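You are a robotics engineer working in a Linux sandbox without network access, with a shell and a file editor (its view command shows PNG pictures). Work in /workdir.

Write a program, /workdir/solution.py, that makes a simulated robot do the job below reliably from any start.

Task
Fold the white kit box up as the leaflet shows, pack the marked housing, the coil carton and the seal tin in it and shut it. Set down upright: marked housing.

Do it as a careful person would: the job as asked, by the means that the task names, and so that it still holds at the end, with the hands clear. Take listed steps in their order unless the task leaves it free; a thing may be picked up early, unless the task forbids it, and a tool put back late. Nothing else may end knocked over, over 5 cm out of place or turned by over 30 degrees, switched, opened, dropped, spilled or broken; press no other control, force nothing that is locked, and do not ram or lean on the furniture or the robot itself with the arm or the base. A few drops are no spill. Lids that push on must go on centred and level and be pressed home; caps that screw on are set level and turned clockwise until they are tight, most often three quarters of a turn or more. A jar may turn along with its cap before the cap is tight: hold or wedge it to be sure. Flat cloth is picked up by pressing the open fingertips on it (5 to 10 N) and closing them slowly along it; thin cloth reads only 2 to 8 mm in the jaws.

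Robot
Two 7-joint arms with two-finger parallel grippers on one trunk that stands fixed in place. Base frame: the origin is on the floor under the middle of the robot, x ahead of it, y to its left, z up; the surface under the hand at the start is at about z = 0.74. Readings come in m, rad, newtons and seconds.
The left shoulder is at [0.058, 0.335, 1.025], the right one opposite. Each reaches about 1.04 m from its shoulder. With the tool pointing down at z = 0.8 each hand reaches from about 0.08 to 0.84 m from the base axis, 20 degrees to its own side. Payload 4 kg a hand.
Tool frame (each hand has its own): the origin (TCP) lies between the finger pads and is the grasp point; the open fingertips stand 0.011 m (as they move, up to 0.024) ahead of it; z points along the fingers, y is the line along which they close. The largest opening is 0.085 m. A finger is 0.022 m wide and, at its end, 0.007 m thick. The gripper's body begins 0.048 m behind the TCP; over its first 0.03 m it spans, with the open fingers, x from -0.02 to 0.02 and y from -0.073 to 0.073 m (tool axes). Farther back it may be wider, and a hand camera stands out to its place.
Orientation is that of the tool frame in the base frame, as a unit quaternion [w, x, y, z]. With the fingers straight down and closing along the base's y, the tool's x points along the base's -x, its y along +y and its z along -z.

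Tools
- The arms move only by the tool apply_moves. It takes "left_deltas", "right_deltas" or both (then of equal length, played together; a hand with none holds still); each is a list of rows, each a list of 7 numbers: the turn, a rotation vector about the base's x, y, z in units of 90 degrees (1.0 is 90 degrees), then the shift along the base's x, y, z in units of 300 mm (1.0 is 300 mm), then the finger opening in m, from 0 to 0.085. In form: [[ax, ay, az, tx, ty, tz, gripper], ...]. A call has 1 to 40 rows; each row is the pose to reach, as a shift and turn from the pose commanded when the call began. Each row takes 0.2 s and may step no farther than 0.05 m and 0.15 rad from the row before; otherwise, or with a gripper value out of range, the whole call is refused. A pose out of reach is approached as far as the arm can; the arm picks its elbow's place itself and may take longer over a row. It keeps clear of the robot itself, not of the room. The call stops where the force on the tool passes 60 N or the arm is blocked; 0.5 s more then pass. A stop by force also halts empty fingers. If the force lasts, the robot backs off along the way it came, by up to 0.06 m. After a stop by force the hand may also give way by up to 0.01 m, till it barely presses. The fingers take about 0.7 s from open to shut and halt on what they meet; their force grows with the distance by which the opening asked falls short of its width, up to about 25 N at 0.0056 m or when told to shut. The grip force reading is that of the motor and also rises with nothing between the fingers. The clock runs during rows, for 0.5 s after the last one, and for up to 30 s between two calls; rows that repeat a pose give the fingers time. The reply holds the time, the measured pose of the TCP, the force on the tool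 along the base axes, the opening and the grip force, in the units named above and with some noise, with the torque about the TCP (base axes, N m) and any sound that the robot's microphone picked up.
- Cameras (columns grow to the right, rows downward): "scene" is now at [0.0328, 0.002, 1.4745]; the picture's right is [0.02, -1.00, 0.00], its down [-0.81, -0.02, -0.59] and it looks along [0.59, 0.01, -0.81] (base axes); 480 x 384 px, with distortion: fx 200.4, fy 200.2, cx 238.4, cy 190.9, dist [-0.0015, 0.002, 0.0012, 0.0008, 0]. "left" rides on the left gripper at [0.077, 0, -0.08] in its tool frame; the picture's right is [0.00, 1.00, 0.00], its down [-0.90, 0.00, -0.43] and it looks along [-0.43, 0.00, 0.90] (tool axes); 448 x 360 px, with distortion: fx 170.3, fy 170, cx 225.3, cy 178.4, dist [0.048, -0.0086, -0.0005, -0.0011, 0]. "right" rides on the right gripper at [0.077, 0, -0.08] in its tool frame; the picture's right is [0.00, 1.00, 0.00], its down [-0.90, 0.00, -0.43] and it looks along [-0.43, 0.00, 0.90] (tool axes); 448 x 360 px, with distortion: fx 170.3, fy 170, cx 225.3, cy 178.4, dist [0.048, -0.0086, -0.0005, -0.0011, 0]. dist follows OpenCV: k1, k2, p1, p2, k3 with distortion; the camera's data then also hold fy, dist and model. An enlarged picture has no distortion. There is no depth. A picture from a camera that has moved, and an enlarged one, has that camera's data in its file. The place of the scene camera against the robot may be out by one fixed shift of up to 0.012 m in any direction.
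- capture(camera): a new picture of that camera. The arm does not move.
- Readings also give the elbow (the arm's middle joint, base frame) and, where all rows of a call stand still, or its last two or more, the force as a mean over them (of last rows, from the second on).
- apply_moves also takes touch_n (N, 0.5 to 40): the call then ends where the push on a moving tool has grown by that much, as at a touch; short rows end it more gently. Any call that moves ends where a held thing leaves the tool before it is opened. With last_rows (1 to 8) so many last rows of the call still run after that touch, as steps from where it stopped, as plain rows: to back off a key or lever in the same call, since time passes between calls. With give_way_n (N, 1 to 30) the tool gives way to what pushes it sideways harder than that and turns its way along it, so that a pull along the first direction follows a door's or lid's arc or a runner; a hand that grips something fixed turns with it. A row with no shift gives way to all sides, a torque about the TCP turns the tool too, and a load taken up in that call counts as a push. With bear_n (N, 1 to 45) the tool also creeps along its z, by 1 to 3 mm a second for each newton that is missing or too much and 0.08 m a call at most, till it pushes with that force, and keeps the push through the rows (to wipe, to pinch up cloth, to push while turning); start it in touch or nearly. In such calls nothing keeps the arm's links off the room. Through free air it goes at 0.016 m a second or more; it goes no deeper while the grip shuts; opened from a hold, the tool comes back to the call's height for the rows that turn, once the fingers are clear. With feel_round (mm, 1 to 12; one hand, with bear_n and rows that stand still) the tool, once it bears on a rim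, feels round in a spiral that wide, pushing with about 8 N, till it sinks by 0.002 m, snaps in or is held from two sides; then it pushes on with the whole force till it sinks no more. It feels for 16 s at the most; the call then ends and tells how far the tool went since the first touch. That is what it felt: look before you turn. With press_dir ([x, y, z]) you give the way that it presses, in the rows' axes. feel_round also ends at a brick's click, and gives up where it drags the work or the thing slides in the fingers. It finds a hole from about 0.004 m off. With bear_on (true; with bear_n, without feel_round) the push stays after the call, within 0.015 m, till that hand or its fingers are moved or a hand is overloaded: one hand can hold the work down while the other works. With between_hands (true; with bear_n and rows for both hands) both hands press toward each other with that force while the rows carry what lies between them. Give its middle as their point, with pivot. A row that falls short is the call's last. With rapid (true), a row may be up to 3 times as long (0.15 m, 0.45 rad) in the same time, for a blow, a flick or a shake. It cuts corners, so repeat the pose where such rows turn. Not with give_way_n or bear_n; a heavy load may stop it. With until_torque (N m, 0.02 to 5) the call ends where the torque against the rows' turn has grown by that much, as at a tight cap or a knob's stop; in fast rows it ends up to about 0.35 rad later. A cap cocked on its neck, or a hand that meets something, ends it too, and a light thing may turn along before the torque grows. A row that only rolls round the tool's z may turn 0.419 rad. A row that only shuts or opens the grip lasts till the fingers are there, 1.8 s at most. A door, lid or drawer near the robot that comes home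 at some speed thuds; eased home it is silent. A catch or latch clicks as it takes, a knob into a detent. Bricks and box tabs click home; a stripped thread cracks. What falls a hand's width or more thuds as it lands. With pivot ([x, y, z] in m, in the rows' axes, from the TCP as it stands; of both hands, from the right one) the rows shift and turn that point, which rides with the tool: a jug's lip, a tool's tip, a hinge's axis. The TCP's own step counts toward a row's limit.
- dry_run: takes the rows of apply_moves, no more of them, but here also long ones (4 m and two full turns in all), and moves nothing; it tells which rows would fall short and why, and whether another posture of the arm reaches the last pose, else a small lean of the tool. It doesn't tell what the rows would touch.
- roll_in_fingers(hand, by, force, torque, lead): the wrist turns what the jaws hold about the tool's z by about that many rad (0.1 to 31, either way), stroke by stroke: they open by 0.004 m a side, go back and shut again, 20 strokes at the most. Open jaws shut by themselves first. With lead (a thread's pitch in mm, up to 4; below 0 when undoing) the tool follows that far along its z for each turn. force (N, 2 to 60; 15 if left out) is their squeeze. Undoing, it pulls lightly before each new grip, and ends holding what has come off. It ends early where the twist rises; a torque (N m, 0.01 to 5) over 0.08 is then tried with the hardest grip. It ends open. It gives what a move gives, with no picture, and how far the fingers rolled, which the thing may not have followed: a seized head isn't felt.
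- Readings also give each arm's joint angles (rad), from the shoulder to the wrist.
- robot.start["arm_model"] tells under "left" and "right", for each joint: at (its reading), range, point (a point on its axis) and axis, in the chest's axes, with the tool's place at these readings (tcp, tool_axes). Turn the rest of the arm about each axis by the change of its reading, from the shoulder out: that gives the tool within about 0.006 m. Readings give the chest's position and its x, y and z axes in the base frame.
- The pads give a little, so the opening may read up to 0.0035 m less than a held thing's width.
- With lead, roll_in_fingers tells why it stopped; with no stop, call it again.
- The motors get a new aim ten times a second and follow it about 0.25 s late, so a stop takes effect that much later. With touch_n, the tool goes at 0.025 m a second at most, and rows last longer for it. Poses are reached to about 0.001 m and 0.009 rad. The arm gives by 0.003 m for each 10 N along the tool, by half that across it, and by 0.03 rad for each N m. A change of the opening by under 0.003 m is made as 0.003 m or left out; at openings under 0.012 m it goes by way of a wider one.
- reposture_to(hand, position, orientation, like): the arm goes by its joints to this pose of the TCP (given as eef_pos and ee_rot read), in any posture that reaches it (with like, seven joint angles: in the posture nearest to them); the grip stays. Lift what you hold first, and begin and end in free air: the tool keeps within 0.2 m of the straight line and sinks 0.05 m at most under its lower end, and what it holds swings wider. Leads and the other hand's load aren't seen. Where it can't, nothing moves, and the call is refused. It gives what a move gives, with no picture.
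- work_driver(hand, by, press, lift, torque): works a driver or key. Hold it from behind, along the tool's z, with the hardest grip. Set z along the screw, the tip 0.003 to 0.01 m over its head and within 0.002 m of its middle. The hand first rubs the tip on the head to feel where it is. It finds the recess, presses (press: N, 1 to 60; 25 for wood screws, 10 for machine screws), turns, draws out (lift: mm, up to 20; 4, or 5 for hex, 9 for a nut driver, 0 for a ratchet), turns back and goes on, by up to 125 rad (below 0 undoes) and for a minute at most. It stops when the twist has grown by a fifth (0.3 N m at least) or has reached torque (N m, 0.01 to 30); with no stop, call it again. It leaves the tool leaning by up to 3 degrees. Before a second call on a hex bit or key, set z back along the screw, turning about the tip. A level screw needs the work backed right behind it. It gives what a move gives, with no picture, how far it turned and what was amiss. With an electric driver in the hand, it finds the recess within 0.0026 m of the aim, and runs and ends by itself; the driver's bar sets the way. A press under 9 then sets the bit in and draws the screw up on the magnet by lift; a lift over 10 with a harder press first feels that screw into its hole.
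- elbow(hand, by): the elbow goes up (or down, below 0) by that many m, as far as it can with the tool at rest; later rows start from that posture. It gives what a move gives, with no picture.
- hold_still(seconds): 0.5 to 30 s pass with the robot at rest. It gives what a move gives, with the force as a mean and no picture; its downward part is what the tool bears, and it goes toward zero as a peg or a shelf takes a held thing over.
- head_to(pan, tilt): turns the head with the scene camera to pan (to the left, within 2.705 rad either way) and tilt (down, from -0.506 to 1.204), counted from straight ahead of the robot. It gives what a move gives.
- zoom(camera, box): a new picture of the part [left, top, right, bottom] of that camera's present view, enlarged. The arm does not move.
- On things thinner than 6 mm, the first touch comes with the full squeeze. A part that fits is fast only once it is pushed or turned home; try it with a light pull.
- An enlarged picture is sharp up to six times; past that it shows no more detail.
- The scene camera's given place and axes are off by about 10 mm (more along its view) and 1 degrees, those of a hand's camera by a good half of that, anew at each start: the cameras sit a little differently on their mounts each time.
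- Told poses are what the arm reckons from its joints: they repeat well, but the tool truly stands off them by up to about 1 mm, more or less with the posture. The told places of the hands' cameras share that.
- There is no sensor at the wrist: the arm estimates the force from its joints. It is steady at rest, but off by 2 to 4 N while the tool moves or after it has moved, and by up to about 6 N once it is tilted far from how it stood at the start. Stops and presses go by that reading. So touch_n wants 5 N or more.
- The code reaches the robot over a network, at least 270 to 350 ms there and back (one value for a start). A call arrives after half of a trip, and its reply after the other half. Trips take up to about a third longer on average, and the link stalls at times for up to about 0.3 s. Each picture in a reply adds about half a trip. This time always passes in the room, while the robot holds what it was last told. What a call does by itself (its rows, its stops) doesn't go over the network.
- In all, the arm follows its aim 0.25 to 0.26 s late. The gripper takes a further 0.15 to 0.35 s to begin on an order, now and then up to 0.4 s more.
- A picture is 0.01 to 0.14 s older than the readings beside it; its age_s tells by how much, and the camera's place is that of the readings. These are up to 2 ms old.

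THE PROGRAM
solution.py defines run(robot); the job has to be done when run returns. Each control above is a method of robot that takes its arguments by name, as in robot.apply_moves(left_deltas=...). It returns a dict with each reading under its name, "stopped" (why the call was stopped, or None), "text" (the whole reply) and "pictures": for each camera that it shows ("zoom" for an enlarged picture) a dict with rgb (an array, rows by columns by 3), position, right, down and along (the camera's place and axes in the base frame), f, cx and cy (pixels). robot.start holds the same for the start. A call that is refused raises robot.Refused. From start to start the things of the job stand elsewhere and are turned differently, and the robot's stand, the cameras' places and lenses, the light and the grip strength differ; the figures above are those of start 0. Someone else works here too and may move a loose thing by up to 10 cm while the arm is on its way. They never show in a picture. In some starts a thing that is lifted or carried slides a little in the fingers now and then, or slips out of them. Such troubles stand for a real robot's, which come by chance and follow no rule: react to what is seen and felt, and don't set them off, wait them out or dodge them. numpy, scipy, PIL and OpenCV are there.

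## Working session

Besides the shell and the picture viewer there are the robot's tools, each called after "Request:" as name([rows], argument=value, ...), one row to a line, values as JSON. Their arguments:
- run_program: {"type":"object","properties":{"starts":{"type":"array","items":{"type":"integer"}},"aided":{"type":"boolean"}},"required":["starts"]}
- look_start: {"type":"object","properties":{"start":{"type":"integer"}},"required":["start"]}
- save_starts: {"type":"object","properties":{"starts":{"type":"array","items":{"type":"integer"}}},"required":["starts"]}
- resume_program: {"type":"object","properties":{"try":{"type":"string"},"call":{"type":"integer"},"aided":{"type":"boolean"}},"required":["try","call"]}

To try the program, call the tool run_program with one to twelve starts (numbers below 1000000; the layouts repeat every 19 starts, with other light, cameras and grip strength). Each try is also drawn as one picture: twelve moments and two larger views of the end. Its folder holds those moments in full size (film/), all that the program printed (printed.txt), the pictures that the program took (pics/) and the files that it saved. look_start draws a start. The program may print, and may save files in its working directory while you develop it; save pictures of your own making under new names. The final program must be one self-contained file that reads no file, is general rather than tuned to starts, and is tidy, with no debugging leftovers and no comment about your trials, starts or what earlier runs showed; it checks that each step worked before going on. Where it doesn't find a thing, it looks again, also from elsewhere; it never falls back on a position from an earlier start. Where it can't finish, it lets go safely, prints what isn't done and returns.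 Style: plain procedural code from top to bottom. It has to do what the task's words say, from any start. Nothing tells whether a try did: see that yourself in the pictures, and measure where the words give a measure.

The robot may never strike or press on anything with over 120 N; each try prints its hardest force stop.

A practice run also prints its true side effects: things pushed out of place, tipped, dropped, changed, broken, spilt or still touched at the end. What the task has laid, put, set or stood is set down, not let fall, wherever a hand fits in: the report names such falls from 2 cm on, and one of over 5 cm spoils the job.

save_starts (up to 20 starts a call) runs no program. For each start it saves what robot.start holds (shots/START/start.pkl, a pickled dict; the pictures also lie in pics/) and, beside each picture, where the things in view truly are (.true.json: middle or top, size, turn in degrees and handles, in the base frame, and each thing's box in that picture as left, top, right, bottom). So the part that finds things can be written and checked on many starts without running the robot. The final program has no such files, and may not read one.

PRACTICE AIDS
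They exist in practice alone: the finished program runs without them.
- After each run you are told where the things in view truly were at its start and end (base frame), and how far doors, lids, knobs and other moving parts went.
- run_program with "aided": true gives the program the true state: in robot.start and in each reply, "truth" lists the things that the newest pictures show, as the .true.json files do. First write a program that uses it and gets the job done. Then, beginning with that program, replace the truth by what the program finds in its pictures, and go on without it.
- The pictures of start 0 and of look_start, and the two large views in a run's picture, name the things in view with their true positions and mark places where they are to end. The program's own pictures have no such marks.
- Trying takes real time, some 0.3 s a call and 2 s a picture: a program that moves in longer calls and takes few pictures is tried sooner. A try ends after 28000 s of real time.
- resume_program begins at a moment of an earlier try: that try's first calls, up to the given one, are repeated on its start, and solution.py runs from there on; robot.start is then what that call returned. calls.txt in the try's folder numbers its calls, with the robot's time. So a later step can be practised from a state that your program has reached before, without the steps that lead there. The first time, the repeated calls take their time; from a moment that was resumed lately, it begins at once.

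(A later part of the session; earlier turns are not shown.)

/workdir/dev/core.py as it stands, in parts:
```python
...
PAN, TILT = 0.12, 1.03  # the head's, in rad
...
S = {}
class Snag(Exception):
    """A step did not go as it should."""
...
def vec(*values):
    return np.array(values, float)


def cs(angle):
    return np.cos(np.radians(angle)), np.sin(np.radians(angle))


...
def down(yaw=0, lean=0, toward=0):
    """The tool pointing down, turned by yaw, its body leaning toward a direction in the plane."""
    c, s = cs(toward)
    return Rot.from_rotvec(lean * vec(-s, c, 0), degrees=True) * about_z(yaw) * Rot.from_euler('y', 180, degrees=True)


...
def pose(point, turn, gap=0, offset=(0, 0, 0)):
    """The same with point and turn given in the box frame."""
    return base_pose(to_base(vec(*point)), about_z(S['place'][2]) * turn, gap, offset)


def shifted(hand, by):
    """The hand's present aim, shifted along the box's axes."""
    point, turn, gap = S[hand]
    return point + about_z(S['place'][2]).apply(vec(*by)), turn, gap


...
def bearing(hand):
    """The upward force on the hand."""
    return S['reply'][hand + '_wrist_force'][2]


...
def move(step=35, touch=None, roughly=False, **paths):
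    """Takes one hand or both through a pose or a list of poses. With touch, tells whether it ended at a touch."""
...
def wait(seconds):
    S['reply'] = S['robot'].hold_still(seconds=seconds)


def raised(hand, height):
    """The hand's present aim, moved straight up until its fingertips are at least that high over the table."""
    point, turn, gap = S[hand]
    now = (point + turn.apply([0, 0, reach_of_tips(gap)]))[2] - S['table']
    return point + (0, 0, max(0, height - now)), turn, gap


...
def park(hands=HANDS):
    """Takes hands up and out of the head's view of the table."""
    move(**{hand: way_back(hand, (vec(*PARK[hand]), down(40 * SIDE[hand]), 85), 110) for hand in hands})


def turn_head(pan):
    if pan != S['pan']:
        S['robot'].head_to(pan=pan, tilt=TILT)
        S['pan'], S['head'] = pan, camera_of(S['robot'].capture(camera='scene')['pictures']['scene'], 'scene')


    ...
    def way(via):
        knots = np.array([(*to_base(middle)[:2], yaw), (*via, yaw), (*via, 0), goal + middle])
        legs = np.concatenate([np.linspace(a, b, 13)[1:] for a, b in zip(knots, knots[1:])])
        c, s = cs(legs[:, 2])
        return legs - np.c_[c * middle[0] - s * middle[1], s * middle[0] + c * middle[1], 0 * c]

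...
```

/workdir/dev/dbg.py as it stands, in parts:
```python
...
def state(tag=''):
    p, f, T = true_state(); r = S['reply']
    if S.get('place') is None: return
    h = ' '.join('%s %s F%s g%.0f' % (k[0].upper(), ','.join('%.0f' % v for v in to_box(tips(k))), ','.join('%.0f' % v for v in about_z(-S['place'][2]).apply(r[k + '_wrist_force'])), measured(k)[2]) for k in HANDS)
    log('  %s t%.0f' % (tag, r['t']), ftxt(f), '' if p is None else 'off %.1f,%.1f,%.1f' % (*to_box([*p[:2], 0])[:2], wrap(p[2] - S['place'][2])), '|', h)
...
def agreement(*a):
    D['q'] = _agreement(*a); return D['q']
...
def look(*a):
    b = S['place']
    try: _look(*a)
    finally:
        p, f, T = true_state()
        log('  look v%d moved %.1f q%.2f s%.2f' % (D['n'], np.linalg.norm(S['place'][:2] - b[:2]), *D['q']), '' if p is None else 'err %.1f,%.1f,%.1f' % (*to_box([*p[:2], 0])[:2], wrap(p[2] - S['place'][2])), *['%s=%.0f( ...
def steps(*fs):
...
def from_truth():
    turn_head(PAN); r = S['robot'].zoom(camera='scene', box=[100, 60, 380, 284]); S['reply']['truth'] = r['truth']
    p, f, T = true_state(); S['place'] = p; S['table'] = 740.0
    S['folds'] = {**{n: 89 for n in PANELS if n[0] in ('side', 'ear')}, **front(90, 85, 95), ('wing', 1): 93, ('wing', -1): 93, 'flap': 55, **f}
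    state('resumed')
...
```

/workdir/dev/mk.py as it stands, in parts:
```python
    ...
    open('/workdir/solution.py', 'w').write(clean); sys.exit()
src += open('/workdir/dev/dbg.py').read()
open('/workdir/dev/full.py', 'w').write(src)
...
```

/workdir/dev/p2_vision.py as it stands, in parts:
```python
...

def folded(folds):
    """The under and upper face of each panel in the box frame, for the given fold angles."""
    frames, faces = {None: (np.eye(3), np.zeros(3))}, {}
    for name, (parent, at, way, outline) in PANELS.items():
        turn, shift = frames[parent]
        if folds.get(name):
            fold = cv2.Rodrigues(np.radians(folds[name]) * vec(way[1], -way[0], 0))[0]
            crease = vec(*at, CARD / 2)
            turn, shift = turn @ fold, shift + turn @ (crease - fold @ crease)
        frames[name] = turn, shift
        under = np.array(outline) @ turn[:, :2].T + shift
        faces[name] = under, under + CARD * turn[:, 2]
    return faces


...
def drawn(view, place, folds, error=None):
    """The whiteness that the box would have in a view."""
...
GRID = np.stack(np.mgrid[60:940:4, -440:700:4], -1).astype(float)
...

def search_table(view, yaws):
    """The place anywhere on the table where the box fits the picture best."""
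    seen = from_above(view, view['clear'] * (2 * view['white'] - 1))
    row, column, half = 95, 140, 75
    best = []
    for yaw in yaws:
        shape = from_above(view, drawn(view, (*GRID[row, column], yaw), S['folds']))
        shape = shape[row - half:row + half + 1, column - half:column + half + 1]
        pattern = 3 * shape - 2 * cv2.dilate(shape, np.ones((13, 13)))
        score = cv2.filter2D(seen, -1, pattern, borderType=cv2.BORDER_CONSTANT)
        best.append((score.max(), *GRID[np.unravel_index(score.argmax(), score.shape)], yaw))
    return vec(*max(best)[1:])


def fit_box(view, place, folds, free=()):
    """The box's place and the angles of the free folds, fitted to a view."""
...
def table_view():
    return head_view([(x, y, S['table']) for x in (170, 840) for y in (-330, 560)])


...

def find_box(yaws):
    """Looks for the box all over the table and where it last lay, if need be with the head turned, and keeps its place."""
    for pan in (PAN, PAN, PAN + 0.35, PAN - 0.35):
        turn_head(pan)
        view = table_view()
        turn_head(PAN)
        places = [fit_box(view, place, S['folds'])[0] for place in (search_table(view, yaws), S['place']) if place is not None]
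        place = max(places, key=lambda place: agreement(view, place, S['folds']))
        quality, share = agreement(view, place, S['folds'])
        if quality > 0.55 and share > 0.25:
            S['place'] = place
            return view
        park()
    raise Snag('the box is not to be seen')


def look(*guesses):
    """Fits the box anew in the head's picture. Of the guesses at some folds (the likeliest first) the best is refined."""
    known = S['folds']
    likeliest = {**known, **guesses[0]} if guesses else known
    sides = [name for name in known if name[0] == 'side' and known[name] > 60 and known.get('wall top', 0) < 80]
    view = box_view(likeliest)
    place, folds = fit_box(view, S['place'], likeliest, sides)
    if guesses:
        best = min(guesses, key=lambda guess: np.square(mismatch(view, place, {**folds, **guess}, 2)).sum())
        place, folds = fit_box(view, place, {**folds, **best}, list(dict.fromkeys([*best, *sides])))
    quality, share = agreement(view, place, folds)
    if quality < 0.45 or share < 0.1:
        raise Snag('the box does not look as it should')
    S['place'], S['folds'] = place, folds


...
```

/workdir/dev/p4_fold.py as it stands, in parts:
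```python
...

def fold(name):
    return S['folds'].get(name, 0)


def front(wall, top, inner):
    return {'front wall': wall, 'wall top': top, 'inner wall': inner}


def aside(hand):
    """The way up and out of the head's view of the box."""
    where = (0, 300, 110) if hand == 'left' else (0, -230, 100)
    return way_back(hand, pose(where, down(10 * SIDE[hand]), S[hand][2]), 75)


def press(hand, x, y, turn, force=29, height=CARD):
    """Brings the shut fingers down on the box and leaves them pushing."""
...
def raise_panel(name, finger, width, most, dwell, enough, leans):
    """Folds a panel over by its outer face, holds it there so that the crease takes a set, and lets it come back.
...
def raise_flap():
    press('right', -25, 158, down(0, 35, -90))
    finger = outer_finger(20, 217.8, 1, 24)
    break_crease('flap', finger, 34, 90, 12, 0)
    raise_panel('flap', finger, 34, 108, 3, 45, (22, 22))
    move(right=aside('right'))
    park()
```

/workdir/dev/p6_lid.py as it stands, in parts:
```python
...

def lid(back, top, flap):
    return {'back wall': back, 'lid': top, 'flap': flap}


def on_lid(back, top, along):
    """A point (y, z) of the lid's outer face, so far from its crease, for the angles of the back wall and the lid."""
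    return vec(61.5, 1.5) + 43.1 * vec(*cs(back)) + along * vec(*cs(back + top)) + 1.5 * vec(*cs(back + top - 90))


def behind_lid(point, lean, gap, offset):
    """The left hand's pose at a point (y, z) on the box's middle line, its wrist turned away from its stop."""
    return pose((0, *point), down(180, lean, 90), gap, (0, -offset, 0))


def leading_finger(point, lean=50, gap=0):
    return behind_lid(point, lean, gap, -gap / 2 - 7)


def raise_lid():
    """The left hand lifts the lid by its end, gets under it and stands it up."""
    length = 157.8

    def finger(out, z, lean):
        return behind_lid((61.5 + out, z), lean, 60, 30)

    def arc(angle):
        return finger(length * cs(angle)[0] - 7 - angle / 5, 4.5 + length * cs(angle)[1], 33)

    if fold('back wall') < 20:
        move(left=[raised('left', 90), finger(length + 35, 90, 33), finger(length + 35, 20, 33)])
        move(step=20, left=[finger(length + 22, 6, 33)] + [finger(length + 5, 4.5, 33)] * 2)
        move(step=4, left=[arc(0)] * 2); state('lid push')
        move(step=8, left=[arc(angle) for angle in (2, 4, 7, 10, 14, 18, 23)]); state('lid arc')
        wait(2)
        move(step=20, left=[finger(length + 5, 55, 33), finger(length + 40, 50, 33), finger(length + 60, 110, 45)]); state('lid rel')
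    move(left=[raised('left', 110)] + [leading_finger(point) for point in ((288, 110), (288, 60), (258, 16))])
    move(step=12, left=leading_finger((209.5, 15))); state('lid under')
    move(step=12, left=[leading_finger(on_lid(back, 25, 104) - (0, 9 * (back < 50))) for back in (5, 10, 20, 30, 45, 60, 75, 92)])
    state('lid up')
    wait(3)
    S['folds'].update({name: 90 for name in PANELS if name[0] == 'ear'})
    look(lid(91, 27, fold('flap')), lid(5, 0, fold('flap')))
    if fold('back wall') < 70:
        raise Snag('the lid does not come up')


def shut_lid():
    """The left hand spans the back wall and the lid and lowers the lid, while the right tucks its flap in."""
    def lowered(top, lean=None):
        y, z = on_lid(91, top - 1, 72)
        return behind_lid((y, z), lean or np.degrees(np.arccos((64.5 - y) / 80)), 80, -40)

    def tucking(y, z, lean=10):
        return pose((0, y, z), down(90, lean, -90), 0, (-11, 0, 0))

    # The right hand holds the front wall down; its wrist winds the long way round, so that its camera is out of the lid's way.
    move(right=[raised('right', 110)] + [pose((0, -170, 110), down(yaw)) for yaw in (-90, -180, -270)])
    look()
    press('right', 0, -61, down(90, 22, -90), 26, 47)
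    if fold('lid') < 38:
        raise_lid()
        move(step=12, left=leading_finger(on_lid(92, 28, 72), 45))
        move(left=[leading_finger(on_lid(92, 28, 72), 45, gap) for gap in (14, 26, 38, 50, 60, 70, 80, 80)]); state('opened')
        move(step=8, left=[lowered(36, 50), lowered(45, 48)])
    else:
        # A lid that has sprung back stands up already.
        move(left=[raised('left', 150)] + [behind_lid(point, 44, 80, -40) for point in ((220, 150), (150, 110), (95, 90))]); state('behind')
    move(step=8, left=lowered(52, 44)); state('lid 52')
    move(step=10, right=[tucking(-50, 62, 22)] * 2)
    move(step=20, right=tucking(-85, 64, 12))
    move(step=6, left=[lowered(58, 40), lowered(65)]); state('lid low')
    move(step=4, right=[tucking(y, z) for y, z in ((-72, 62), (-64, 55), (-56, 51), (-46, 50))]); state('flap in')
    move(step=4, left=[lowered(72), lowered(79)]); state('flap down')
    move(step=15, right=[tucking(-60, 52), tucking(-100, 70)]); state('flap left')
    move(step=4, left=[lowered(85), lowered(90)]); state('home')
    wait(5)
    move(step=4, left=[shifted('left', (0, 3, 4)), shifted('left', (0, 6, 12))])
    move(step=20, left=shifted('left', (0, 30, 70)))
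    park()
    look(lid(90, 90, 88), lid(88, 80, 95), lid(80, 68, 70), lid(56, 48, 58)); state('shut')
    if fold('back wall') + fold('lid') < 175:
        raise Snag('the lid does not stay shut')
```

```bash
cd /workdir; for d in runs/047_start47 runs/051_start47; do sed -n '/^SHUT THE LID/,$p' $d/log.txt | sed -E 's/ (Ls|Rs|LFe|RFe|LBe|RBe|F|I|T|Lw|Rw)=[0-9-]+//g' | cut -c1-150 | head -14; done; python3 - <<'EOF'
import glob, cv2, numpy as np
I=[]
for n in ('198','204','211','215','219','236','255','273'):
    a = cv2.resize(cv2.imread('runs/061_start108/pics/%s_zoom.png' % n), (400, 320)); cv2.putText(a, n, (5, 20), 0, 0.7, (0, 255, 255), 2); I.append(a)
cv2.imwrite('pics/a.png', np.vstack([np.hstack(I[i:i+4]) for i in range(0, len(I), 4)]))
EOF
```

```text
SHUT THE LID
  look v60 moved 0.3 q0.89 s0.95 err -0.3,-2.2,0.0
  look v61 moved 0.2 q0.89 s0.84 err -0.6,-2.0,-0.1
  press f0 1 k 1.7 t580 off -0.6,-2.0,-0.1 | L -81,181,250 F1,2,1 g85 R -1,-59,47 F-8,-6,24 g0
  lid push t588 Fl=62 off -0.3,-1.6,0.1 | L 0,193,22 F-1,8,-0 g61 R -0,-59,47 F-7,-6,24 g0
  lid arc t591 Lid=23 Fl=66 off -0.3,-1.6,0.1 | L 0,175,84 F-1,7,5 g61 R -0,-59,47 F-7,-5,24 g0
  lid rel t596 Fl=52 off -0.0,-1.5,0.0 | L -0,258,131 F1,-0,1 g60 R -0,-59,47 F-7,-5,24 g0
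   KEY left hand out of reach, approached as far as the arm can row 3 (row 3: joint 6, 7 at its end (1 is at the shoulder); short by 0.025 m and 0.052
   KEY left hand out of reach, approached as far as the arm can row 1 (row 1: joint 6, 7 at its end (1 is at the shoulder); short by 0.018 m and 0.017
   KEY left hand out of reach, approached as far as the arm can row 1 (row 1: joint 6, 7 at its end (1 is at the shoulder); short by 0.017 m and 0.017
   KEY left hand out of reach, approached as far as the arm can row 1 (row 1: joint 6, 7 at its end (1 is at the shoulder); short by 0.016 m and 0.017
   KEY left hand out of reach, approached as far as the arm can row 1 (row 1: joint 6, 7 at its end (1 is at the shoulder); short by 0.032 m and 0.035
SNAG shut the lid the left hand does not reach
   KEY left hand out of reach, approached as far as the arm can row 1 (row 1: joint 6, 7 at its end (1 is at the shoulder); short by 0.007 m and 0.0 r
SHUT THE LID
  look v59 moved 0.2 q0.91 s0.80 err -1.2,-1.8,-0.2
  look v60 moved 0.5 q0.89 s0.85 err -1.6,-2.0,-0.3
  press f0 1 k 1.5 t576 off -1.6,-2.0,-0.3 | L -78,183,251 F1,0,1 g85 R -0,-60,46 F-9,-6,25 g0
  lid push t585 Lid=1 Fl=57 off -1.1,-1.7,-0.4 | L -0,193,22 F1,7,0 g61 R 1,-60,46 F-8,-5,24 g0
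  lid arc t588 Lid=24 Fl=59 off -1.1,-1.7,-0.4 | L 0,175,84 F-1,8,3 g61 R 1,-60,46 F-7,-5,24 g0
  lid rel t594 Fl=52 off -0.6,-1.5,-0.3 | L 0,257,131 F0,-1,1 g60 R 1,-60,46 F-7,-4,24 g0
  lid under t599 Lid=12 Fl=51 off -0.7,-1.1,-0.2 | L 0,215,9 F-1,0,2 g0 R 1,-60,47 F-7,-4,24 g0
  lid up t605 Lid=26 Fl=51 off -0.4,-0.9,-0.3 | L -0,19,132 F0,0,0 g0 R 2,-59,47 F-6,-4,23 g0
  look v61 moved 1.4 q0.86 s0.71 err -1.4,-1.8,-0.6 B=93(?) Lid=24(26) Fl=55(51)
  opened t614 B=91 Lid=29 off -1.5,-1.3,-0.5 | L 0,59,75 F1,-1,3 g80 R 0,-60,46 F-6,-3,23 g0
  lid 52 t616 B=91 Lid=51 Fl=51 off -1.5,-1.3,-0.5 | L -1,34,62 F-0,1,2 g80 R 1,-60,46 F-5,-3,23 g0
  lid low t621 B=91 Lid=64 Fl=51 off -1.1,-2.3,-0.3 | L 1,31,56 F2,-1,1 g80 R 0,-96,62 F-2,2,-0 g0
  flap in t624 B=83 Lid=69 Fl=90 off -0.2,-1.0,0.2 | L 1,32,59 F1,1,5 g82 R 1,-60,46 F-3,-3,0 g0
```

View /workdir/pics/a.png

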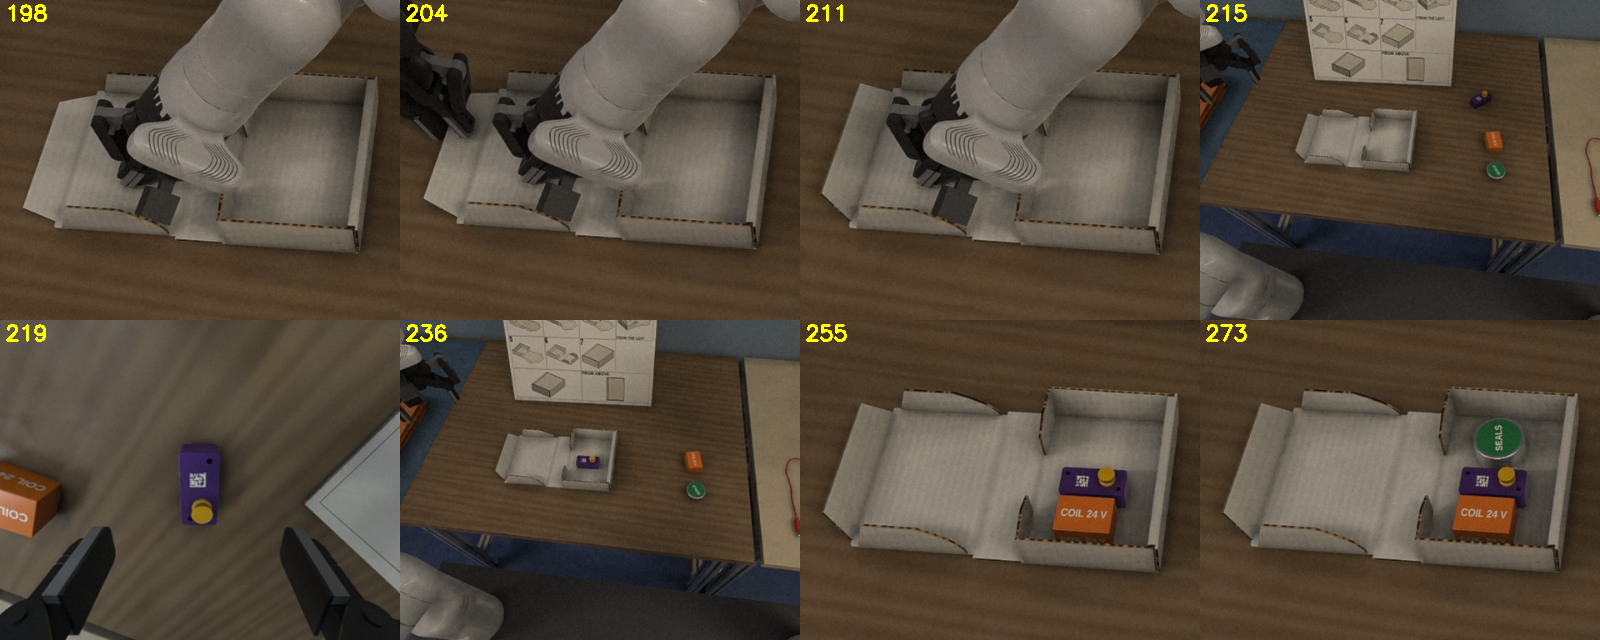

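```bash
cd /workdir; python3 - <<'EOF'
def sub(f, a, b):
    s = open(f).read(); assert s.count(a) == 1, (f, a, s.count(a)); open(f, 'w').write(s.replace(a, b))
sub('dev/p4_fold.py', """    raise_panel('flap', finger, 34, 108, 3, 45, (22, 22))
""", """    for most in (108, 120):
        if fold('flap') < 55:
            raise_panel('flap', finger, 34, most, 3, 40, (22, 22))
""")
sub('dev/p6_lid.py', '''def lid(back, top, flap):
    return {'back wall': back, 'lid': top, 'flap': flap}


''', '')
sub('dev/p2_vision.py', '''def find_box(yaws):
    """Looks for the box all over the table and where it last lay, if need be with the head turned, and keeps its place."""
    for pan in (PAN, PAN, PAN + 0.35, PAN - 0.35):
        turn_head(pan)
        view = table_view()
        turn_head(PAN)
        places = [fit_box(view, place, S['folds'])[0] for place in (search_table(view, yaws), S['place']) if place is not None]
        place = max(places, key=lambda place: agreement(view, place, S['folds']))
        quality, share = agreement(view, place, S['folds'])
        if quality > 0.55 and share > 0.25:
            S['place'] = place
            return view
''', '''def lid_guesses():
    """How a lid that has been lifted may stand: as last seen, shut, caught on the front wall, or sprung back more or less."""
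    if 'back wall' not in S['folds']:
        return []
    return [lid(*map(fold, lid(0, 0, 0))), lid(87, 93, 86), lid(85, 78, 88), lid(80, 68, 70), lid(53, 46, 57), lid(50, 14, 55), lid(5, 0, 55)]


def find_box(yaws):
    """Looks for the box all over the table and where it last lay, if need be with the head turned, and keeps its place."""
    for pan in (PAN, PAN, PAN + 0.35, PAN - 0.35):
        turn_head(pan)
        view = table_view()
        turn_head(PAN)
        shapes = [{**S['folds'], **guess} for guess in lid_guesses() or [{}]]
        fits = [(fit_box(view, place, folds)[0], folds) for folds in shapes
                for place in (search_table(view, yaws, folds), S['place']) if place is not None]
        best = max(fits, key=lambda fit: agreement(view, *fit))
        quality, share = agreement(view, *best)
        if quality > 0.55 and share > 0.25:
            S['place'], S['folds'] = best
            return view
''')
sub('dev/p2_vision.py', "def search_table(view, yaws):", "def search_table(view, yaws, folds):")
sub('dev/p2_vision.py', "drawn(view, (*GRID[row, column], yaw), S['folds']))", "drawn(view, (*GRID[row, column], yaw), folds))")
sub('dev/p2_vision.py', "    known = S['folds']\n", "    known, guesses = S['folds'], guesses or lid_guesses()\n")
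sub('dev/p2_vision.py', '''def folded(folds):
''', '''def fold(name):
    return S['folds'].get(name, 0)


def front(wall, top, inner):
    return {'front wall': wall, 'wall top': top, 'inner wall': inner}


def lid(back, top, flap):
    return {'back wall': back, 'lid': top, 'flap': flap}


def folded(folds):
''')
sub('dev/p4_fold.py', '''def fold(name):
    return S['folds'].get(name, 0)


def front(wall, top, inner):
    return {'front wall': wall, 'wall top': top, 'inner wall': inner}


''', '')
sub('dev/p2_vision.py', "    return [lid(*map(fold, lid(0, 0, 0))), lid(87, 93, 86), lid(85, 78, 88), lid(80, 68, 70), lid(53, 46, 57), lid(50, 14, 55), lid(5, 0, 55)]",
"""    last = lid(fold('back wall'), fold('lid'), fold('flap'))
    return [last, lid(87, 93, 86), lid(85, 78, 88), lid(80, 68, 70), lid(53, 46, 57), lid(50, 14, 55), lid(5, 0, 55)]""")
sub('dev/p6_lid.py', "    if fold('back wall') < 20:\n", "    if S['folds'].setdefault('back wall', 0) < 20:\n")
s = open('dev/p6_lid.py').read()
i = s.index("def shut_lid():")
s = s[:i] + '''def lowered(top, lean=None):
    """The left hand's pose, open across the back wall and the lid, that holds the lid at an angle."""
    y, z = on_lid(91, top - 1, 72)
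    return behind_lid((y, z), lean or np.degrees(np.arccos((64.5 - y) / 80)), 80, -40)


def tucking(y, z, lean=10):
    return pose((0, y, z), down(90, lean, -90), 0, (-11, 0, 0))


def tuck_flap():
    """The right hand holds the flap in until the lowering lid has taken it well behind the front wall; then the lid is pressed home."""
    for _ in range(3):
        move(step=20, right=tucking(-85, 64, 12))
        move(step=6, left=[lowered(58, 40), lowered(65)]); state('lid low')
        free = bearing('left')
        move(step=4, right=[tucking(y, z) for y, z in ((-72, 62), (-64, 55), (-56, 52), (-46, 51))]); state('flap in')
        move(step=3, left=[lowered(72), lowered(79)]); state('flap down')
        move(step=2, left=lowered(84), right=tucking(-48, 51)); state('flap deep')
        move(step=15, right=[tucking(-60, 53), tucking(-100, 70)]); state('flap left')
        move(step=4, left=lowered(90)); state('home')
        if bearing('left') - free < 12:
            return
    raise Snag('the flap does not go in')


def shut_lid():
    """The left hand lowers the lid, while the right tucks its flap in."""
    # The right hand holds the front wall down; its wrist winds the long way round, so that its camera is out of the lid's way.
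    move(right=[raised('right', 110)] + [pose((0, -170, 110), down(yaw)) for yaw in (-90, -180, -270)])
    look()
    press('right', 0, -61, down(90, 22, -90), 26, 47)
    if fold('lid') < 38:
        raise_lid()
        move(step=12, left=leading_finger(on_lid(92, 28, 72), 45))
        move(left=[leading_finger(on_lid(92, 28, 72), 45, gap) for gap in (14, 26, 38, 50, 60, 70, 80, 80)]); state('opened')
        move(step=8, left=[lowered(36, 50), lowered(45, 48)])
    else:
        # A lid that has sprung back stands up already.
        move(left=[raised('left', 150)] + [behind_lid(point, 44, 80, -40) for point in ((220, 150), (150, 110), (95, 90))]); state('behind')
    move(step=8, left=lowered(52, 44)); state('lid 52')
    move(step=10, right=[tucking(-50, 62, 22)] * 2)
    tuck_flap()
    S['folds'].update(lid(87, 93, 86))
    wait(5)
    move(step=4, left=[shifted('left', (0, 3, 4)), shifted('left', (0, 6, 12))])
    move(step=20, left=shifted('left', (0, 30, 70)))
    park()
    look(); state('shut')
    if fold('back wall') + fold('lid') < 173:
        raise Snag('the lid does not stay shut')
'''
open('dev/p6_lid.py', 'w').write(s)
sub('dev/dbg.py', "for n in (a[0] if a else ())]", "for n in (a[0] if a else (lid_guesses() or [()])[0])]")
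EOF
cat > dev/lidcode.txt <<'EOF'
from_truth(); S['left'] = (*S['left'][:2], 80); S['right'] = (*S['right'][:2], 0)
d = S['right'][0] - tucking(-85, 64, 12)[0]
S['place'] = S['place'] + (*d[:2], 0); S['table'] += d[2]
EOF
python3 dev/mk.py "$(cat dev/lidcode.txt)
tuck_flap()"
```

```text
(no output)
```

Request:
resume_program(try="061_start108", call=257, aided=true)

```text
start 108: the program ran to its end; ended at 601 s after 11 calls; force stops 0; side effects: none; picture: runs/064_start108/film.png
truly, at the start (base frame, m): white kit box middle [0.398, 0.152, 0.741], turned 21.0 degrees; marked housing middle [0.637, -0.066, 0.756], turned 129.0 degrees; white kit box inside top [0.397, 0.154, 0.743], turned 21.0 degrees; coil carton middle [0.49, -0.106, 0.755], turned -169.0 degrees; seal tin middle [0.405, -0.111, 0.75], turned 32.0 degrees; red air hose middle [0.46, -0.385, 0.743]; red plug middle [0.341, -0.355, 0.747], turned -90.0 degrees; white kit box right side middle [0.494, 0.188, 0.741], turned to 0.0 degrees (shut 90.0, open 0.0); white kit box right back ear middle [0.465, 0.265, 0.741], turned to 0.0 degrees (shut 90.0, open 0.0); white kit box right front ear middle [0.524, 0.108, 0.741], turned to -0.0 degrees (shut 90.0, open 0.0); red plug middle [0.341, -0.415, 0.747], turned -90.0 degrees; white kit box back wall middle [0.368, 0.23, 0.741], turned to -0.0 degrees (shut 90.0, open 0.0); white kit box right lid wing middle [0.427, 0.338, 0.741], turned to 0.0 degrees (shut 90.0, open 0.0); white kit box front wall middle [0.427, 0.074, 0.741], turned to -0.0 degrees (shut 90.0, open 0.0); leaflet middle [0.773, 0.239, 0.873], turned -87.0 degrees; white kit box wall top middle [0.436, 0.051, 0.741], turned to -0.0 degrees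 (shut 90.0, open 0.0)
truly, at the end (base frame, m): white kit box middle [0.469, 0.171, 0.741], turned 2.0 degrees; white kit box inside top [0.469, 0.173, 0.743], turned 2.0 degrees; white kit box lid middle [0.469, 0.178, 0.784], turned to 93.4 degrees (shut 90.0, open 0.0); white kit box back wall middle [0.467, 0.234, 0.763], turned to 87.1 degrees (shut 90.0, open 0.0); white kit box right back ear middle [0.525, 0.231, 0.763], turned to 89.3 degrees (shut 90.0, open 0.0); white kit box wall top middle [0.471, 0.112, 0.784], turned to 91.8 degrees (shut 90.0, open 0.0); white kit box left lid wing middle [0.393, 0.173, 0.768], turned to 93.4 degrees (shut 90.0, open 0.0); white kit box right lid wing middle [0.545, 0.178, 0.768], turned to 93.3 degrees (shut 90.0, open 0.0); white kit box front wall middle [0.472, 0.109, 0.763], turned to 89.3 degrees (shut 90.0, open 0.0); white kit box lid flap middle [0.471, 0.121, 0.766], turned to 86.0 degrees (shut 90.0, open 0.0); white kit box inner wall middle [0.471, 0.116, 0.763], turned to 87.3 degrees (shut 90.0, open 0.0); white kit box left side middle [0.388, 0.168, 0.763], turned to 89.5 degrees (shut 90.0, open 0.0); white kit box right side middle [0.551, 0.174, 0.763], turned to 89.5 degrees (shut 90.0, open 0.0); white kit box right front ear middle [0.526, 0.114, 0.763], turned to 89.5 degrees (shut 90.0, open 0.0); leaflet middle [0.773, 0.239, 0.873], turned -87.0 degrees; red plug middle [0.341, -0.355, 0.747], turned -90.0 degrees
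truly, parts that move: white kit box right side turns from 90 (shut) to 0 (open) degrees: 0 at the start, 0 to 89.5 on the way, 89.5 at the end; white kit box right back ear turns from 90 (shut) to 0 (open) degrees: 0 at the start, 0 to 90 on the way, 89.3 at the end; white kit box right front ear turns from 90 (shut) to 0 (open) degrees: -0 at the start, -0 to 89.5 on the way, 89.5 at the end; white kit box back wall turns from 90 (shut) to 0 (open) degrees: -0 at the start, -0 to 90.6 on the way, 87.1 at the end; white kit box right lid wing turns from 90 (shut) to 0 (open) degrees: 0 at the start, 0 to 93.9 on the way, 93.3 at the end; white kit box front wall turns from 90 (shut) to 0 (open) degrees: -0 at the start, -0 to 89.4 on the way, 89.3 at the end; white kit box wall top turns from 90 (shut) to 0 (open) degrees: -0 at the start, -0 to 92.1 on the way, 91.8 at the end; white kit box lid turns from 90 (shut) to 0 (open) degrees: 62.9 at the start, 62.9 to 93.4 on the way, 93.4 at the end
```

```bash
cd /workdir; cat runs/064_*/log.txt | sed -E 's/ (Ls|Rs|LFe|RFe|LBe|RBe|F|I)=[0-9-]+//g' | cut -c1-220
```

```text
  resumed t584 T=92 B=91 Lid=63 Fl=42 Lw=94 Rw=94 off 0.0,0.0,0.0 | L 0,34,57 F-3,1,1 g80 R -0,-93,61 F-0,-0,1 g0
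  lid low t590 T=92 B=91 Lid=64 Fl=42 Lw=94 Rw=94 off 0.2,-4.3,-0.1 | L 0,30,55 F-0,0,-0 g80 R 0,-96,62 F1,1,-0 g0
  flap in t594 T=92 B=83 Lid=68 Fl=85 Lw=94 Rw=94 off 0.9,-1.7,-0.1 | L 2,32,60 F-1,3,6 g83 R 0,-62,47 F-0,-8,-0 g0
  flap down t595 T=92 B=85 Lid=79 Fl=102 Lw=94 Rw=94 off 0.9,-1.5,0.0 | L 2,29,47 F-2,3,4 g82 R -0,-60,48 F1,-4,-1 g0
  flap deep t597 T=92 B=86 Lid=82 Fl=98 Lw=94 Rw=93 off 0.9,-1.3,-0.0 | L 2,28,43 F-1,2,6 g82 R 0,-61,48 F0,-4,-1 g0
   STOP stopped in row 3 (left hand): the held thing left the tool; the comman
  flap left t599 T=92 B=86 Lid=86 Fl=91 Lw=93 Rw=93 off 0.7,-2.1,-0.1 | L 0,27,41 F-1,2,2 g81 R 0,-111,68 F-0,0,1 g0
  home t601 T=92 B=87 Lid=93 Fl=86 Lw=93 Rw=93 off 0.7,-2.1,-0.1 | L -0,27,33 F-2,1,2 g80 R 0,-111,68 F0,0,1 g0
end t601 cpu 1
```

```bash
cd /workdir; python3 dev/mk.py "$(cat dev/lidcode.txt)
log('offset -6, +3'); keep = S['place'].copy(), S['table']
S['place'] = S['place'] + (0, -6, 0); S['table'] += 3
_t = tucking; n = [0]
def tk(y, z, lean=10):
    if y == -85: n[0] += 1
    return _t(y - 5 * (n[0] == 1), z, lean)
globals()['tucking'] = tk
tuck_flap()"
```

```text
(no output)
```

Request:
resume_program(try="061_start108", call=257, aided=true)

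```text
start 108: the program ran to its end; ended at 602 s after 11 calls; force stops 0; side effects: kit box lid is still touched; picture: runs/065_start108/film.png
truly, at the start (base frame, m): white kit box middle [0.398, 0.152, 0.741], turned 21.0 degrees; marked housing middle [0.637, -0.066, 0.756], turned 129.0 degrees; white kit box inside top [0.397, 0.154, 0.743], turned 21.0 degrees; coil carton middle [0.49, -0.106, 0.755], turned -169.0 degrees; seal tin middle [0.405, -0.111, 0.75], turned 32.0 degrees; red air hose middle [0.46, -0.385, 0.743]; red plug middle [0.341, -0.355, 0.747], turned -90.0 degrees; white kit box right side middle [0.494, 0.188, 0.741], turned to 0.0 degrees (shut 90.0, open 0.0); white kit box right back ear middle [0.465, 0.265, 0.741], turned to 0.0 degrees (shut 90.0, open 0.0); white kit box right front ear middle [0.524, 0.108, 0.741], turned to -0.0 degrees (shut 90.0, open 0.0); red plug middle [0.341, -0.415, 0.747], turned -90.0 degrees; white kit box back wall middle [0.368, 0.23, 0.741], turned to -0.0 degrees (shut 90.0, open 0.0); white kit box right lid wing middle [0.427, 0.338, 0.741], turned to 0.0 degrees (shut 90.0, open 0.0); white kit box front wall middle [0.427, 0.074, 0.741], turned to -0.0 degrees (shut 90.0, open 0.0); leaflet middle [0.773, 0.239, 0.873], turned -87.0 degrees; white kit box wall top middle [0.436, 0.051, 0.741], turned to -0.0 degrees (shut 90.0, open 0.0)
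truly, at the end (base frame, m): white kit box middle [0.468, 0.167, 0.741], turned 1.0 degrees; white kit box lid middle [0.468, 0.172, 0.787], turned to 87.5 degrees (shut 90.0, open 0.0); white kit box back wall middle [0.467, 0.228, 0.763], turned to 90.3 degrees (shut 90.0, open 0.0); white kit box lid flap middle [0.47, 0.098, 0.789], turned to 1.3 degrees (shut 90.0, open 0.0); white kit box right back ear middle [0.525, 0.226, 0.763], turned to 89.8 degrees (shut 90.0, open 0.0); white kit box wall top middle [0.47, 0.108, 0.784], turned to 92.1 degrees (shut 90.0, open 0.0); white kit box left lid wing middle [0.392, 0.167, 0.771], turned to 91.7 degrees (shut 90.0, open 0.0); white kit box right lid wing middle [0.545, 0.17, 0.771], turned to 91.5 degrees (shut 90.0, open 0.0); white kit box inner wall middle [0.47, 0.112, 0.763], turned to 87.0 degrees (shut 90.0, open 0.0); white kit box left side middle [0.387, 0.165, 0.763], turned to 89.5 degrees (shut 90.0, open 0.0); white kit box right side middle [0.55, 0.169, 0.763], turned to 89.5 degrees (shut 90.0, open 0.0); white kit box front wall middle [0.47, 0.105, 0.763], turned to 89.3 degrees (shut 90.0, open 0.0); white kit box right front ear middle [0.524, 0.11, 0.763], turned to 89.5 degrees (shut 90.0, open 0.0); leaflet middle [0.773, 0.239, 0.873], turned -87.0 degrees; red plug middle [0.341, -0.355, 0.747], turned -90.0 degrees; red air hose middle [0.46, -0.385, 0.743]
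truly, parts that move: white kit box right side turns from 90 (shut) to 0 (open) degrees: 0 at the start, 0 to 89.5 on the way, 89.5 at the end; white kit box right back ear turns from 90 (shut) to 0 (open) degrees: 0 at the start, 0 to 90 on the way, 89.8 at the end; white kit box right front ear turns from 90 (shut) to 0 (open) degrees: -0 at the start, -0 to 89.5 on the way, 89.5 at the end; white kit box back wall turns from 90 (shut) to 0 (open) degrees: -0 at the start, -0 to 90.6 on the way, 90.3 at the end; white kit box right lid wing turns from 90 (shut) to 0 (open) degrees: 0 at the start, 0 to 93.9 on the way, 91.5 at the end; white kit box front wall turns from 90 (shut) to 0 (open) degrees: -0 at the start, -0 to 89.3 on the way, 89.3 at the end; white kit box wall top turns from 90 (shut) to 0 (open) degrees: -0 at the start, -0 to 92.1 on the way, 92.1 at the end; white kit box lid turns from 90 (shut) to 0 (open) degrees: 62.9 at the start, 62.9 to 87.5 on the way, 87.5 at the end
```

```bash
cd /workdir; cat runs/065_*/log.txt | sed -E 's/ (Ls|Rs|LFe|RFe|LBe|RBe|F|I)=[0-9-]+//g' | cut -c1-220
```

```text
  resumed t584 T=92 B=91 Lid=63 Fl=42 Lw=94 Rw=94 off 0.0,0.0,0.0 | L 0,34,57 F-3,1,1 g80 R -0,-93,61 F-0,-0,1 g0
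offset -6, +3
  lid low t590 T=92 B=91 Lid=64 Fl=42 Lw=94 Rw=94 off -0.3,-0.9,-0.2 | L -0,29,55 F1,1,-1 g80 R -0,-101,62 F1,1,-0 g0
  flap in t594 T=92 B=83 Lid=68 Fl=70 Lw=94 Rw=94 off -0.1,-0.7,-0.3 | L -0,32,59 F-2,5,5 g83 R 1,-67,46 F-0,-8,2 g0
  flap down t596 T=92 B=84 Lid=74 Fl=50 Lw=93 Rw=93 off 1.5,2.1,-0.2 | L 1,31,55 F-5,10,20 g85 R 2,-75,42 F2,-15,0 g0
  flap deep t597 T=92 B=86 Lid=82 Fl=29 Lw=92 Rw=92 off 1.9,3.3,-0.2 | L 2,33,51 F-5,13,23 g85 R 2,-76,44 F1,-16,0 g0
   STOP stopped in row 4 (left hand): the held thing left the tool; the comman
  flap left t600 T=92 B=89 Lid=83 Fl=1 Lw=92 Rw=92 off -0.0,-0.3,-0.9 | L -0,27,40 F-1,-1,-0 g80 R -0,-116,68 F0,-0,1 g0
  home t602 T=92 B=90 Lid=88 Fl=1 Lw=92 Rw=92 off -0.0,-0.3,-0.9 | L 0,27,33 F-0,-1,1 g80 R -0,-116,68 F0,-1,1 g0
end t602 cpu 1
```

```bash
cd /workdir; python3 - <<'EOF'
def sub(f, a, b):
    s = open(f).read(); assert s.count(a) == 1, (f, a, s.count(a)); open(f, 'w').write(s.replace(a, b))
sub('dev/p6_lid.py', '''    """The right hand holds the flap in until the lowering lid has taken it well behind the front wall; then the lid is pressed home."""
    for _ in range(3):
        move(step=20, right=tucking(-85, 64, 12))
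        move(step=6, left=[lowered(58, 40), lowered(65)]); state('lid low')
        free = bearing('left')
        move(step=4, right=[tucking(y, z) for y, z in ((-72, 62), (-64, 55), (-56, 52), (-46, 51))]); state('flap in')
''', '''    """The side of the right fingers takes the flap's edge round and holds it until it is well behind the front wall."""
    arc = [on_lid(91, 64, 113.2) + 34 * vec(*cs(155 + angle)) + (4, -10) for angle in np.linspace(min(fold('flap'), 65), 100, 7)]
    for _ in range(3):
        move(step=20, right=[tucking(-88, 64, 12), tucking(-88, arc[0][1] + 4, 12)])
        move(step=6, left=[lowered(58, 40), lowered(65)]); state('lid low')
        free = bearing('left')
        move(step=4, right=[tucking(*point) for point in [arc[0] + (-7, 4), *arc]]); state('flap in')
''')
sub('dev/p2_vision.py', """    return [last, lid(87, 93, 86), lid(85, 78, 88), lid(80, 68, 70), lid(53, 46, 57), lid(50, 14, 55), lid(5, 0, 55)]""",
"""    return [last, lid(87, 93, 86), lid(85, 78, 88), lid(80, 68, 70), lid(53, 46, 57), lid(53, 46, 25), lid(50, 14, 55), lid(5, 0, 55)]""")
EOF
python3 dev/mk.py "$(cat dev/lidcode.txt)
log('offset -6, +3'); S['folds']['flap'] = 48
S['place'] = S['place'] + (0, -6, 0); S['table'] += 3
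_t = tucking; n = [0]
def tk(y, z, lean=10):
    if y == -88: n[0] += 1
    return _t(y - 5 * (n[0] == 2), z, lean)
globals()['tucking'] = tk
tuck_flap()"
```

```text
(no output)
```

Request:
resume_program(try="061_start108", call=257, aided=true)

```text
start 108: the program ran to its end; ended at 602 s after 11 calls; force stops 0; side effects: kit box lid is still touched; picture: runs/066_start108/film.png
truly, at the start (base frame, m): white kit box middle [0.398, 0.152, 0.741], turned 21.0 degrees; marked housing middle [0.637, -0.066, 0.756], turned 129.0 degrees; white kit box inside top [0.397, 0.154, 0.743], turned 21.0 degrees; coil carton middle [0.49, -0.106, 0.755], turned -169.0 degrees; seal tin middle [0.405, -0.111, 0.75], turned 32.0 degrees; red air hose middle [0.46, -0.385, 0.743]; red plug middle [0.341, -0.355, 0.747], turned -90.0 degrees; white kit box right side middle [0.494, 0.188, 0.741], turned to 0.0 degrees (shut 90.0, open 0.0); white kit box right back ear middle [0.465, 0.265, 0.741], turned to 0.0 degrees (shut 90.0, open 0.0); white kit box right front ear middle [0.524, 0.108, 0.741], turned to -0.0 degrees (shut 90.0, open 0.0); red plug middle [0.341, -0.415, 0.747], turned -90.0 degrees; white kit box back wall middle [0.368, 0.23, 0.741], turned to -0.0 degrees (shut 90.0, open 0.0); white kit box right lid wing middle [0.427, 0.338, 0.741], turned to 0.0 degrees (shut 90.0, open 0.0); white kit box front wall middle [0.427, 0.074, 0.741], turned to -0.0 degrees (shut 90.0, open 0.0); leaflet middle [0.773, 0.239, 0.873], turned -87.0 degrees; white kit box wall top middle [0.436, 0.051, 0.741], turned to -0.0 degrees (shut 90.0, open 0.0)
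truly, at the end (base frame, m): white kit box middle [0.468, 0.164, 0.741], turned 2.0 degrees; white kit box lid middle [0.468, 0.172, 0.787], turned to 90.9 degrees (shut 90.0, open 0.0); white kit box back wall middle [0.467, 0.227, 0.763], turned to 86.9 degrees (shut 90.0, open 0.0); white kit box right back ear middle [0.524, 0.224, 0.763], turned to 89.3 degrees (shut 90.0, open 0.0); white kit box wall top middle [0.47, 0.106, 0.784], turned to 92.0 degrees (shut 90.0, open 0.0); white kit box left lid wing middle [0.392, 0.166, 0.771], turned to 93.4 degrees (shut 90.0, open 0.0); white kit box right lid wing middle [0.544, 0.171, 0.771], turned to 93.2 degrees (shut 90.0, open 0.0); white kit box lid flap middle [0.47, 0.114, 0.772], turned to 88.0 degrees (shut 90.0, open 0.0); white kit box front wall middle [0.47, 0.103, 0.763], turned to 89.3 degrees (shut 90.0, open 0.0); white kit box inner wall middle [0.47, 0.11, 0.763], turned to 87.1 degrees (shut 90.0, open 0.0); white kit box left side middle [0.387, 0.162, 0.763], turned to 89.5 degrees (shut 90.0, open 0.0); white kit box right side middle [0.55, 0.167, 0.763], turned to 89.5 degrees (shut 90.0, open 0.0); white kit box right front ear middle [0.525, 0.108, 0.763], turned to 89.5 degrees (shut 90.0, open 0.0); leaflet middle [0.773, 0.239, 0.873], turned -87.0 degrees; red plug middle [0.341, -0.355, 0.747], turned -90.0 degrees; red air hose middle [0.46, -0.385, 0.743]
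truly, parts that move: white kit box right side turns from 90 (shut) to 0 (open) degrees: 0 at the start, 0 to 89.5 on the way, 89.5 at the end; white kit box right back ear turns from 90 (shut) to 0 (open) degrees: 0 at the start, 0 to 90 on the way, 89.3 at the end; white kit box right front ear turns from 90 (shut) to 0 (open) degrees: -0 at the start, -0 to 89.5 on the way, 89.5 at the end; white kit box back wall turns from 90 (shut) to 0 (open) degrees: -0 at the start, -0 to 90.6 on the way, 86.9 at the end; white kit box right lid wing turns from 90 (shut) to 0 (open) degrees: 0 at the start, 0 to 93.9 on the way, 93.2 at the end; white kit box front wall turns from 90 (shut) to 0 (open) degrees: -0 at the start, -0 to 89.3 on the way, 89.3 at the end; white kit box wall top turns from 90 (shut) to 0 (open) degrees: -0 at the start, -0 to 92.1 on the way, 92 at the end; white kit box lid turns from 90 (shut) to 0 (open) degrees: 62.9 at the start, 62.9 to 90.9 on the way, 90.9 at the end
```

```bash
cd /workdir; cat runs/066_*/log.txt | sed -E 's/ (Ls|Rs|LFe|RFe|LBe|RBe|F|I)=[0-9-]+//g' | cut -c1-220
```

```text
  resumed t584 T=92 B=91 Lid=63 Fl=42 Lw=94 Rw=94 off 0.0,0.0,0.0 | L 0,34,57 F-3,1,1 g80 R -0,-93,61 F-0,-0,1 g0
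offset -6, +3
  lid low t590 T=92 B=91 Lid=63 Fl=42 Lw=94 Rw=94 off 0.3,-1.7,-0.2 | L -0,30,56 F-1,-0,-0 g80 R 1,-104,72 F1,0,-1 g0
  flap in t594 T=92 B=84 Lid=68 Fl=83 Lw=94 Rw=94 off 0.3,-1.7,-0.2 | L 0,31,57 F-2,3,3 g82 R 0,-65,48 F0,-5,1 g0
  flap down t596 T=92 B=86 Lid=80 Fl=92 Lw=94 Rw=94 off 0.3,-1.3,-0.1 | L 1,28,46 F-0,3,3 g82 R 0,-63,49 F0,-3,1 g0
   STOP stopped in row 3 (left hand): the held thing left the tool; the comman
  flap deep t598 T=92 B=86 Lid=85 Fl=91 Lw=94 Rw=93 off -0.1,-2.9,-0.3 | L 0,27,41 F-1,1,1 g80 R 0,-64,48 F-0,-1,0 g0
  flap left t600 T=92 B=86 Lid=85 Fl=91 Lw=94 Rw=93 off -0.1,-2.9,-0.3 | L -0,27,41 F-1,1,1 g80 R 0,-116,68 F-1,-1,1 g0
  home t601 T=92 B=87 Lid=91 Fl=88 Lw=93 Rw=93 off -0.1,-2.9,-0.3 | L -0,27,34 F-1,-0,2 g80 R 0,-116,68 F-1,-1,0 g0
end t601 cpu 1
```

```bash
cd /workdir; python3 - <<'EOF'
def sub(f, a, b):
    s = open(f).read(); assert s.count(a) == 1, (f, a, s.count(a)); open(f, 'w').write(s.replace(a, b))
sub('dev/p6_lid.py', "move(step=4, left=lowered(90)); state('home')\n        if bearing('left') - free < 12:", "move(step=4, left=lowered(91.5)); state('home')\n        if bearing('left') - free < 15:")
EOF
python3 dev/mk.py JOB
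```

```text
(no output)
```

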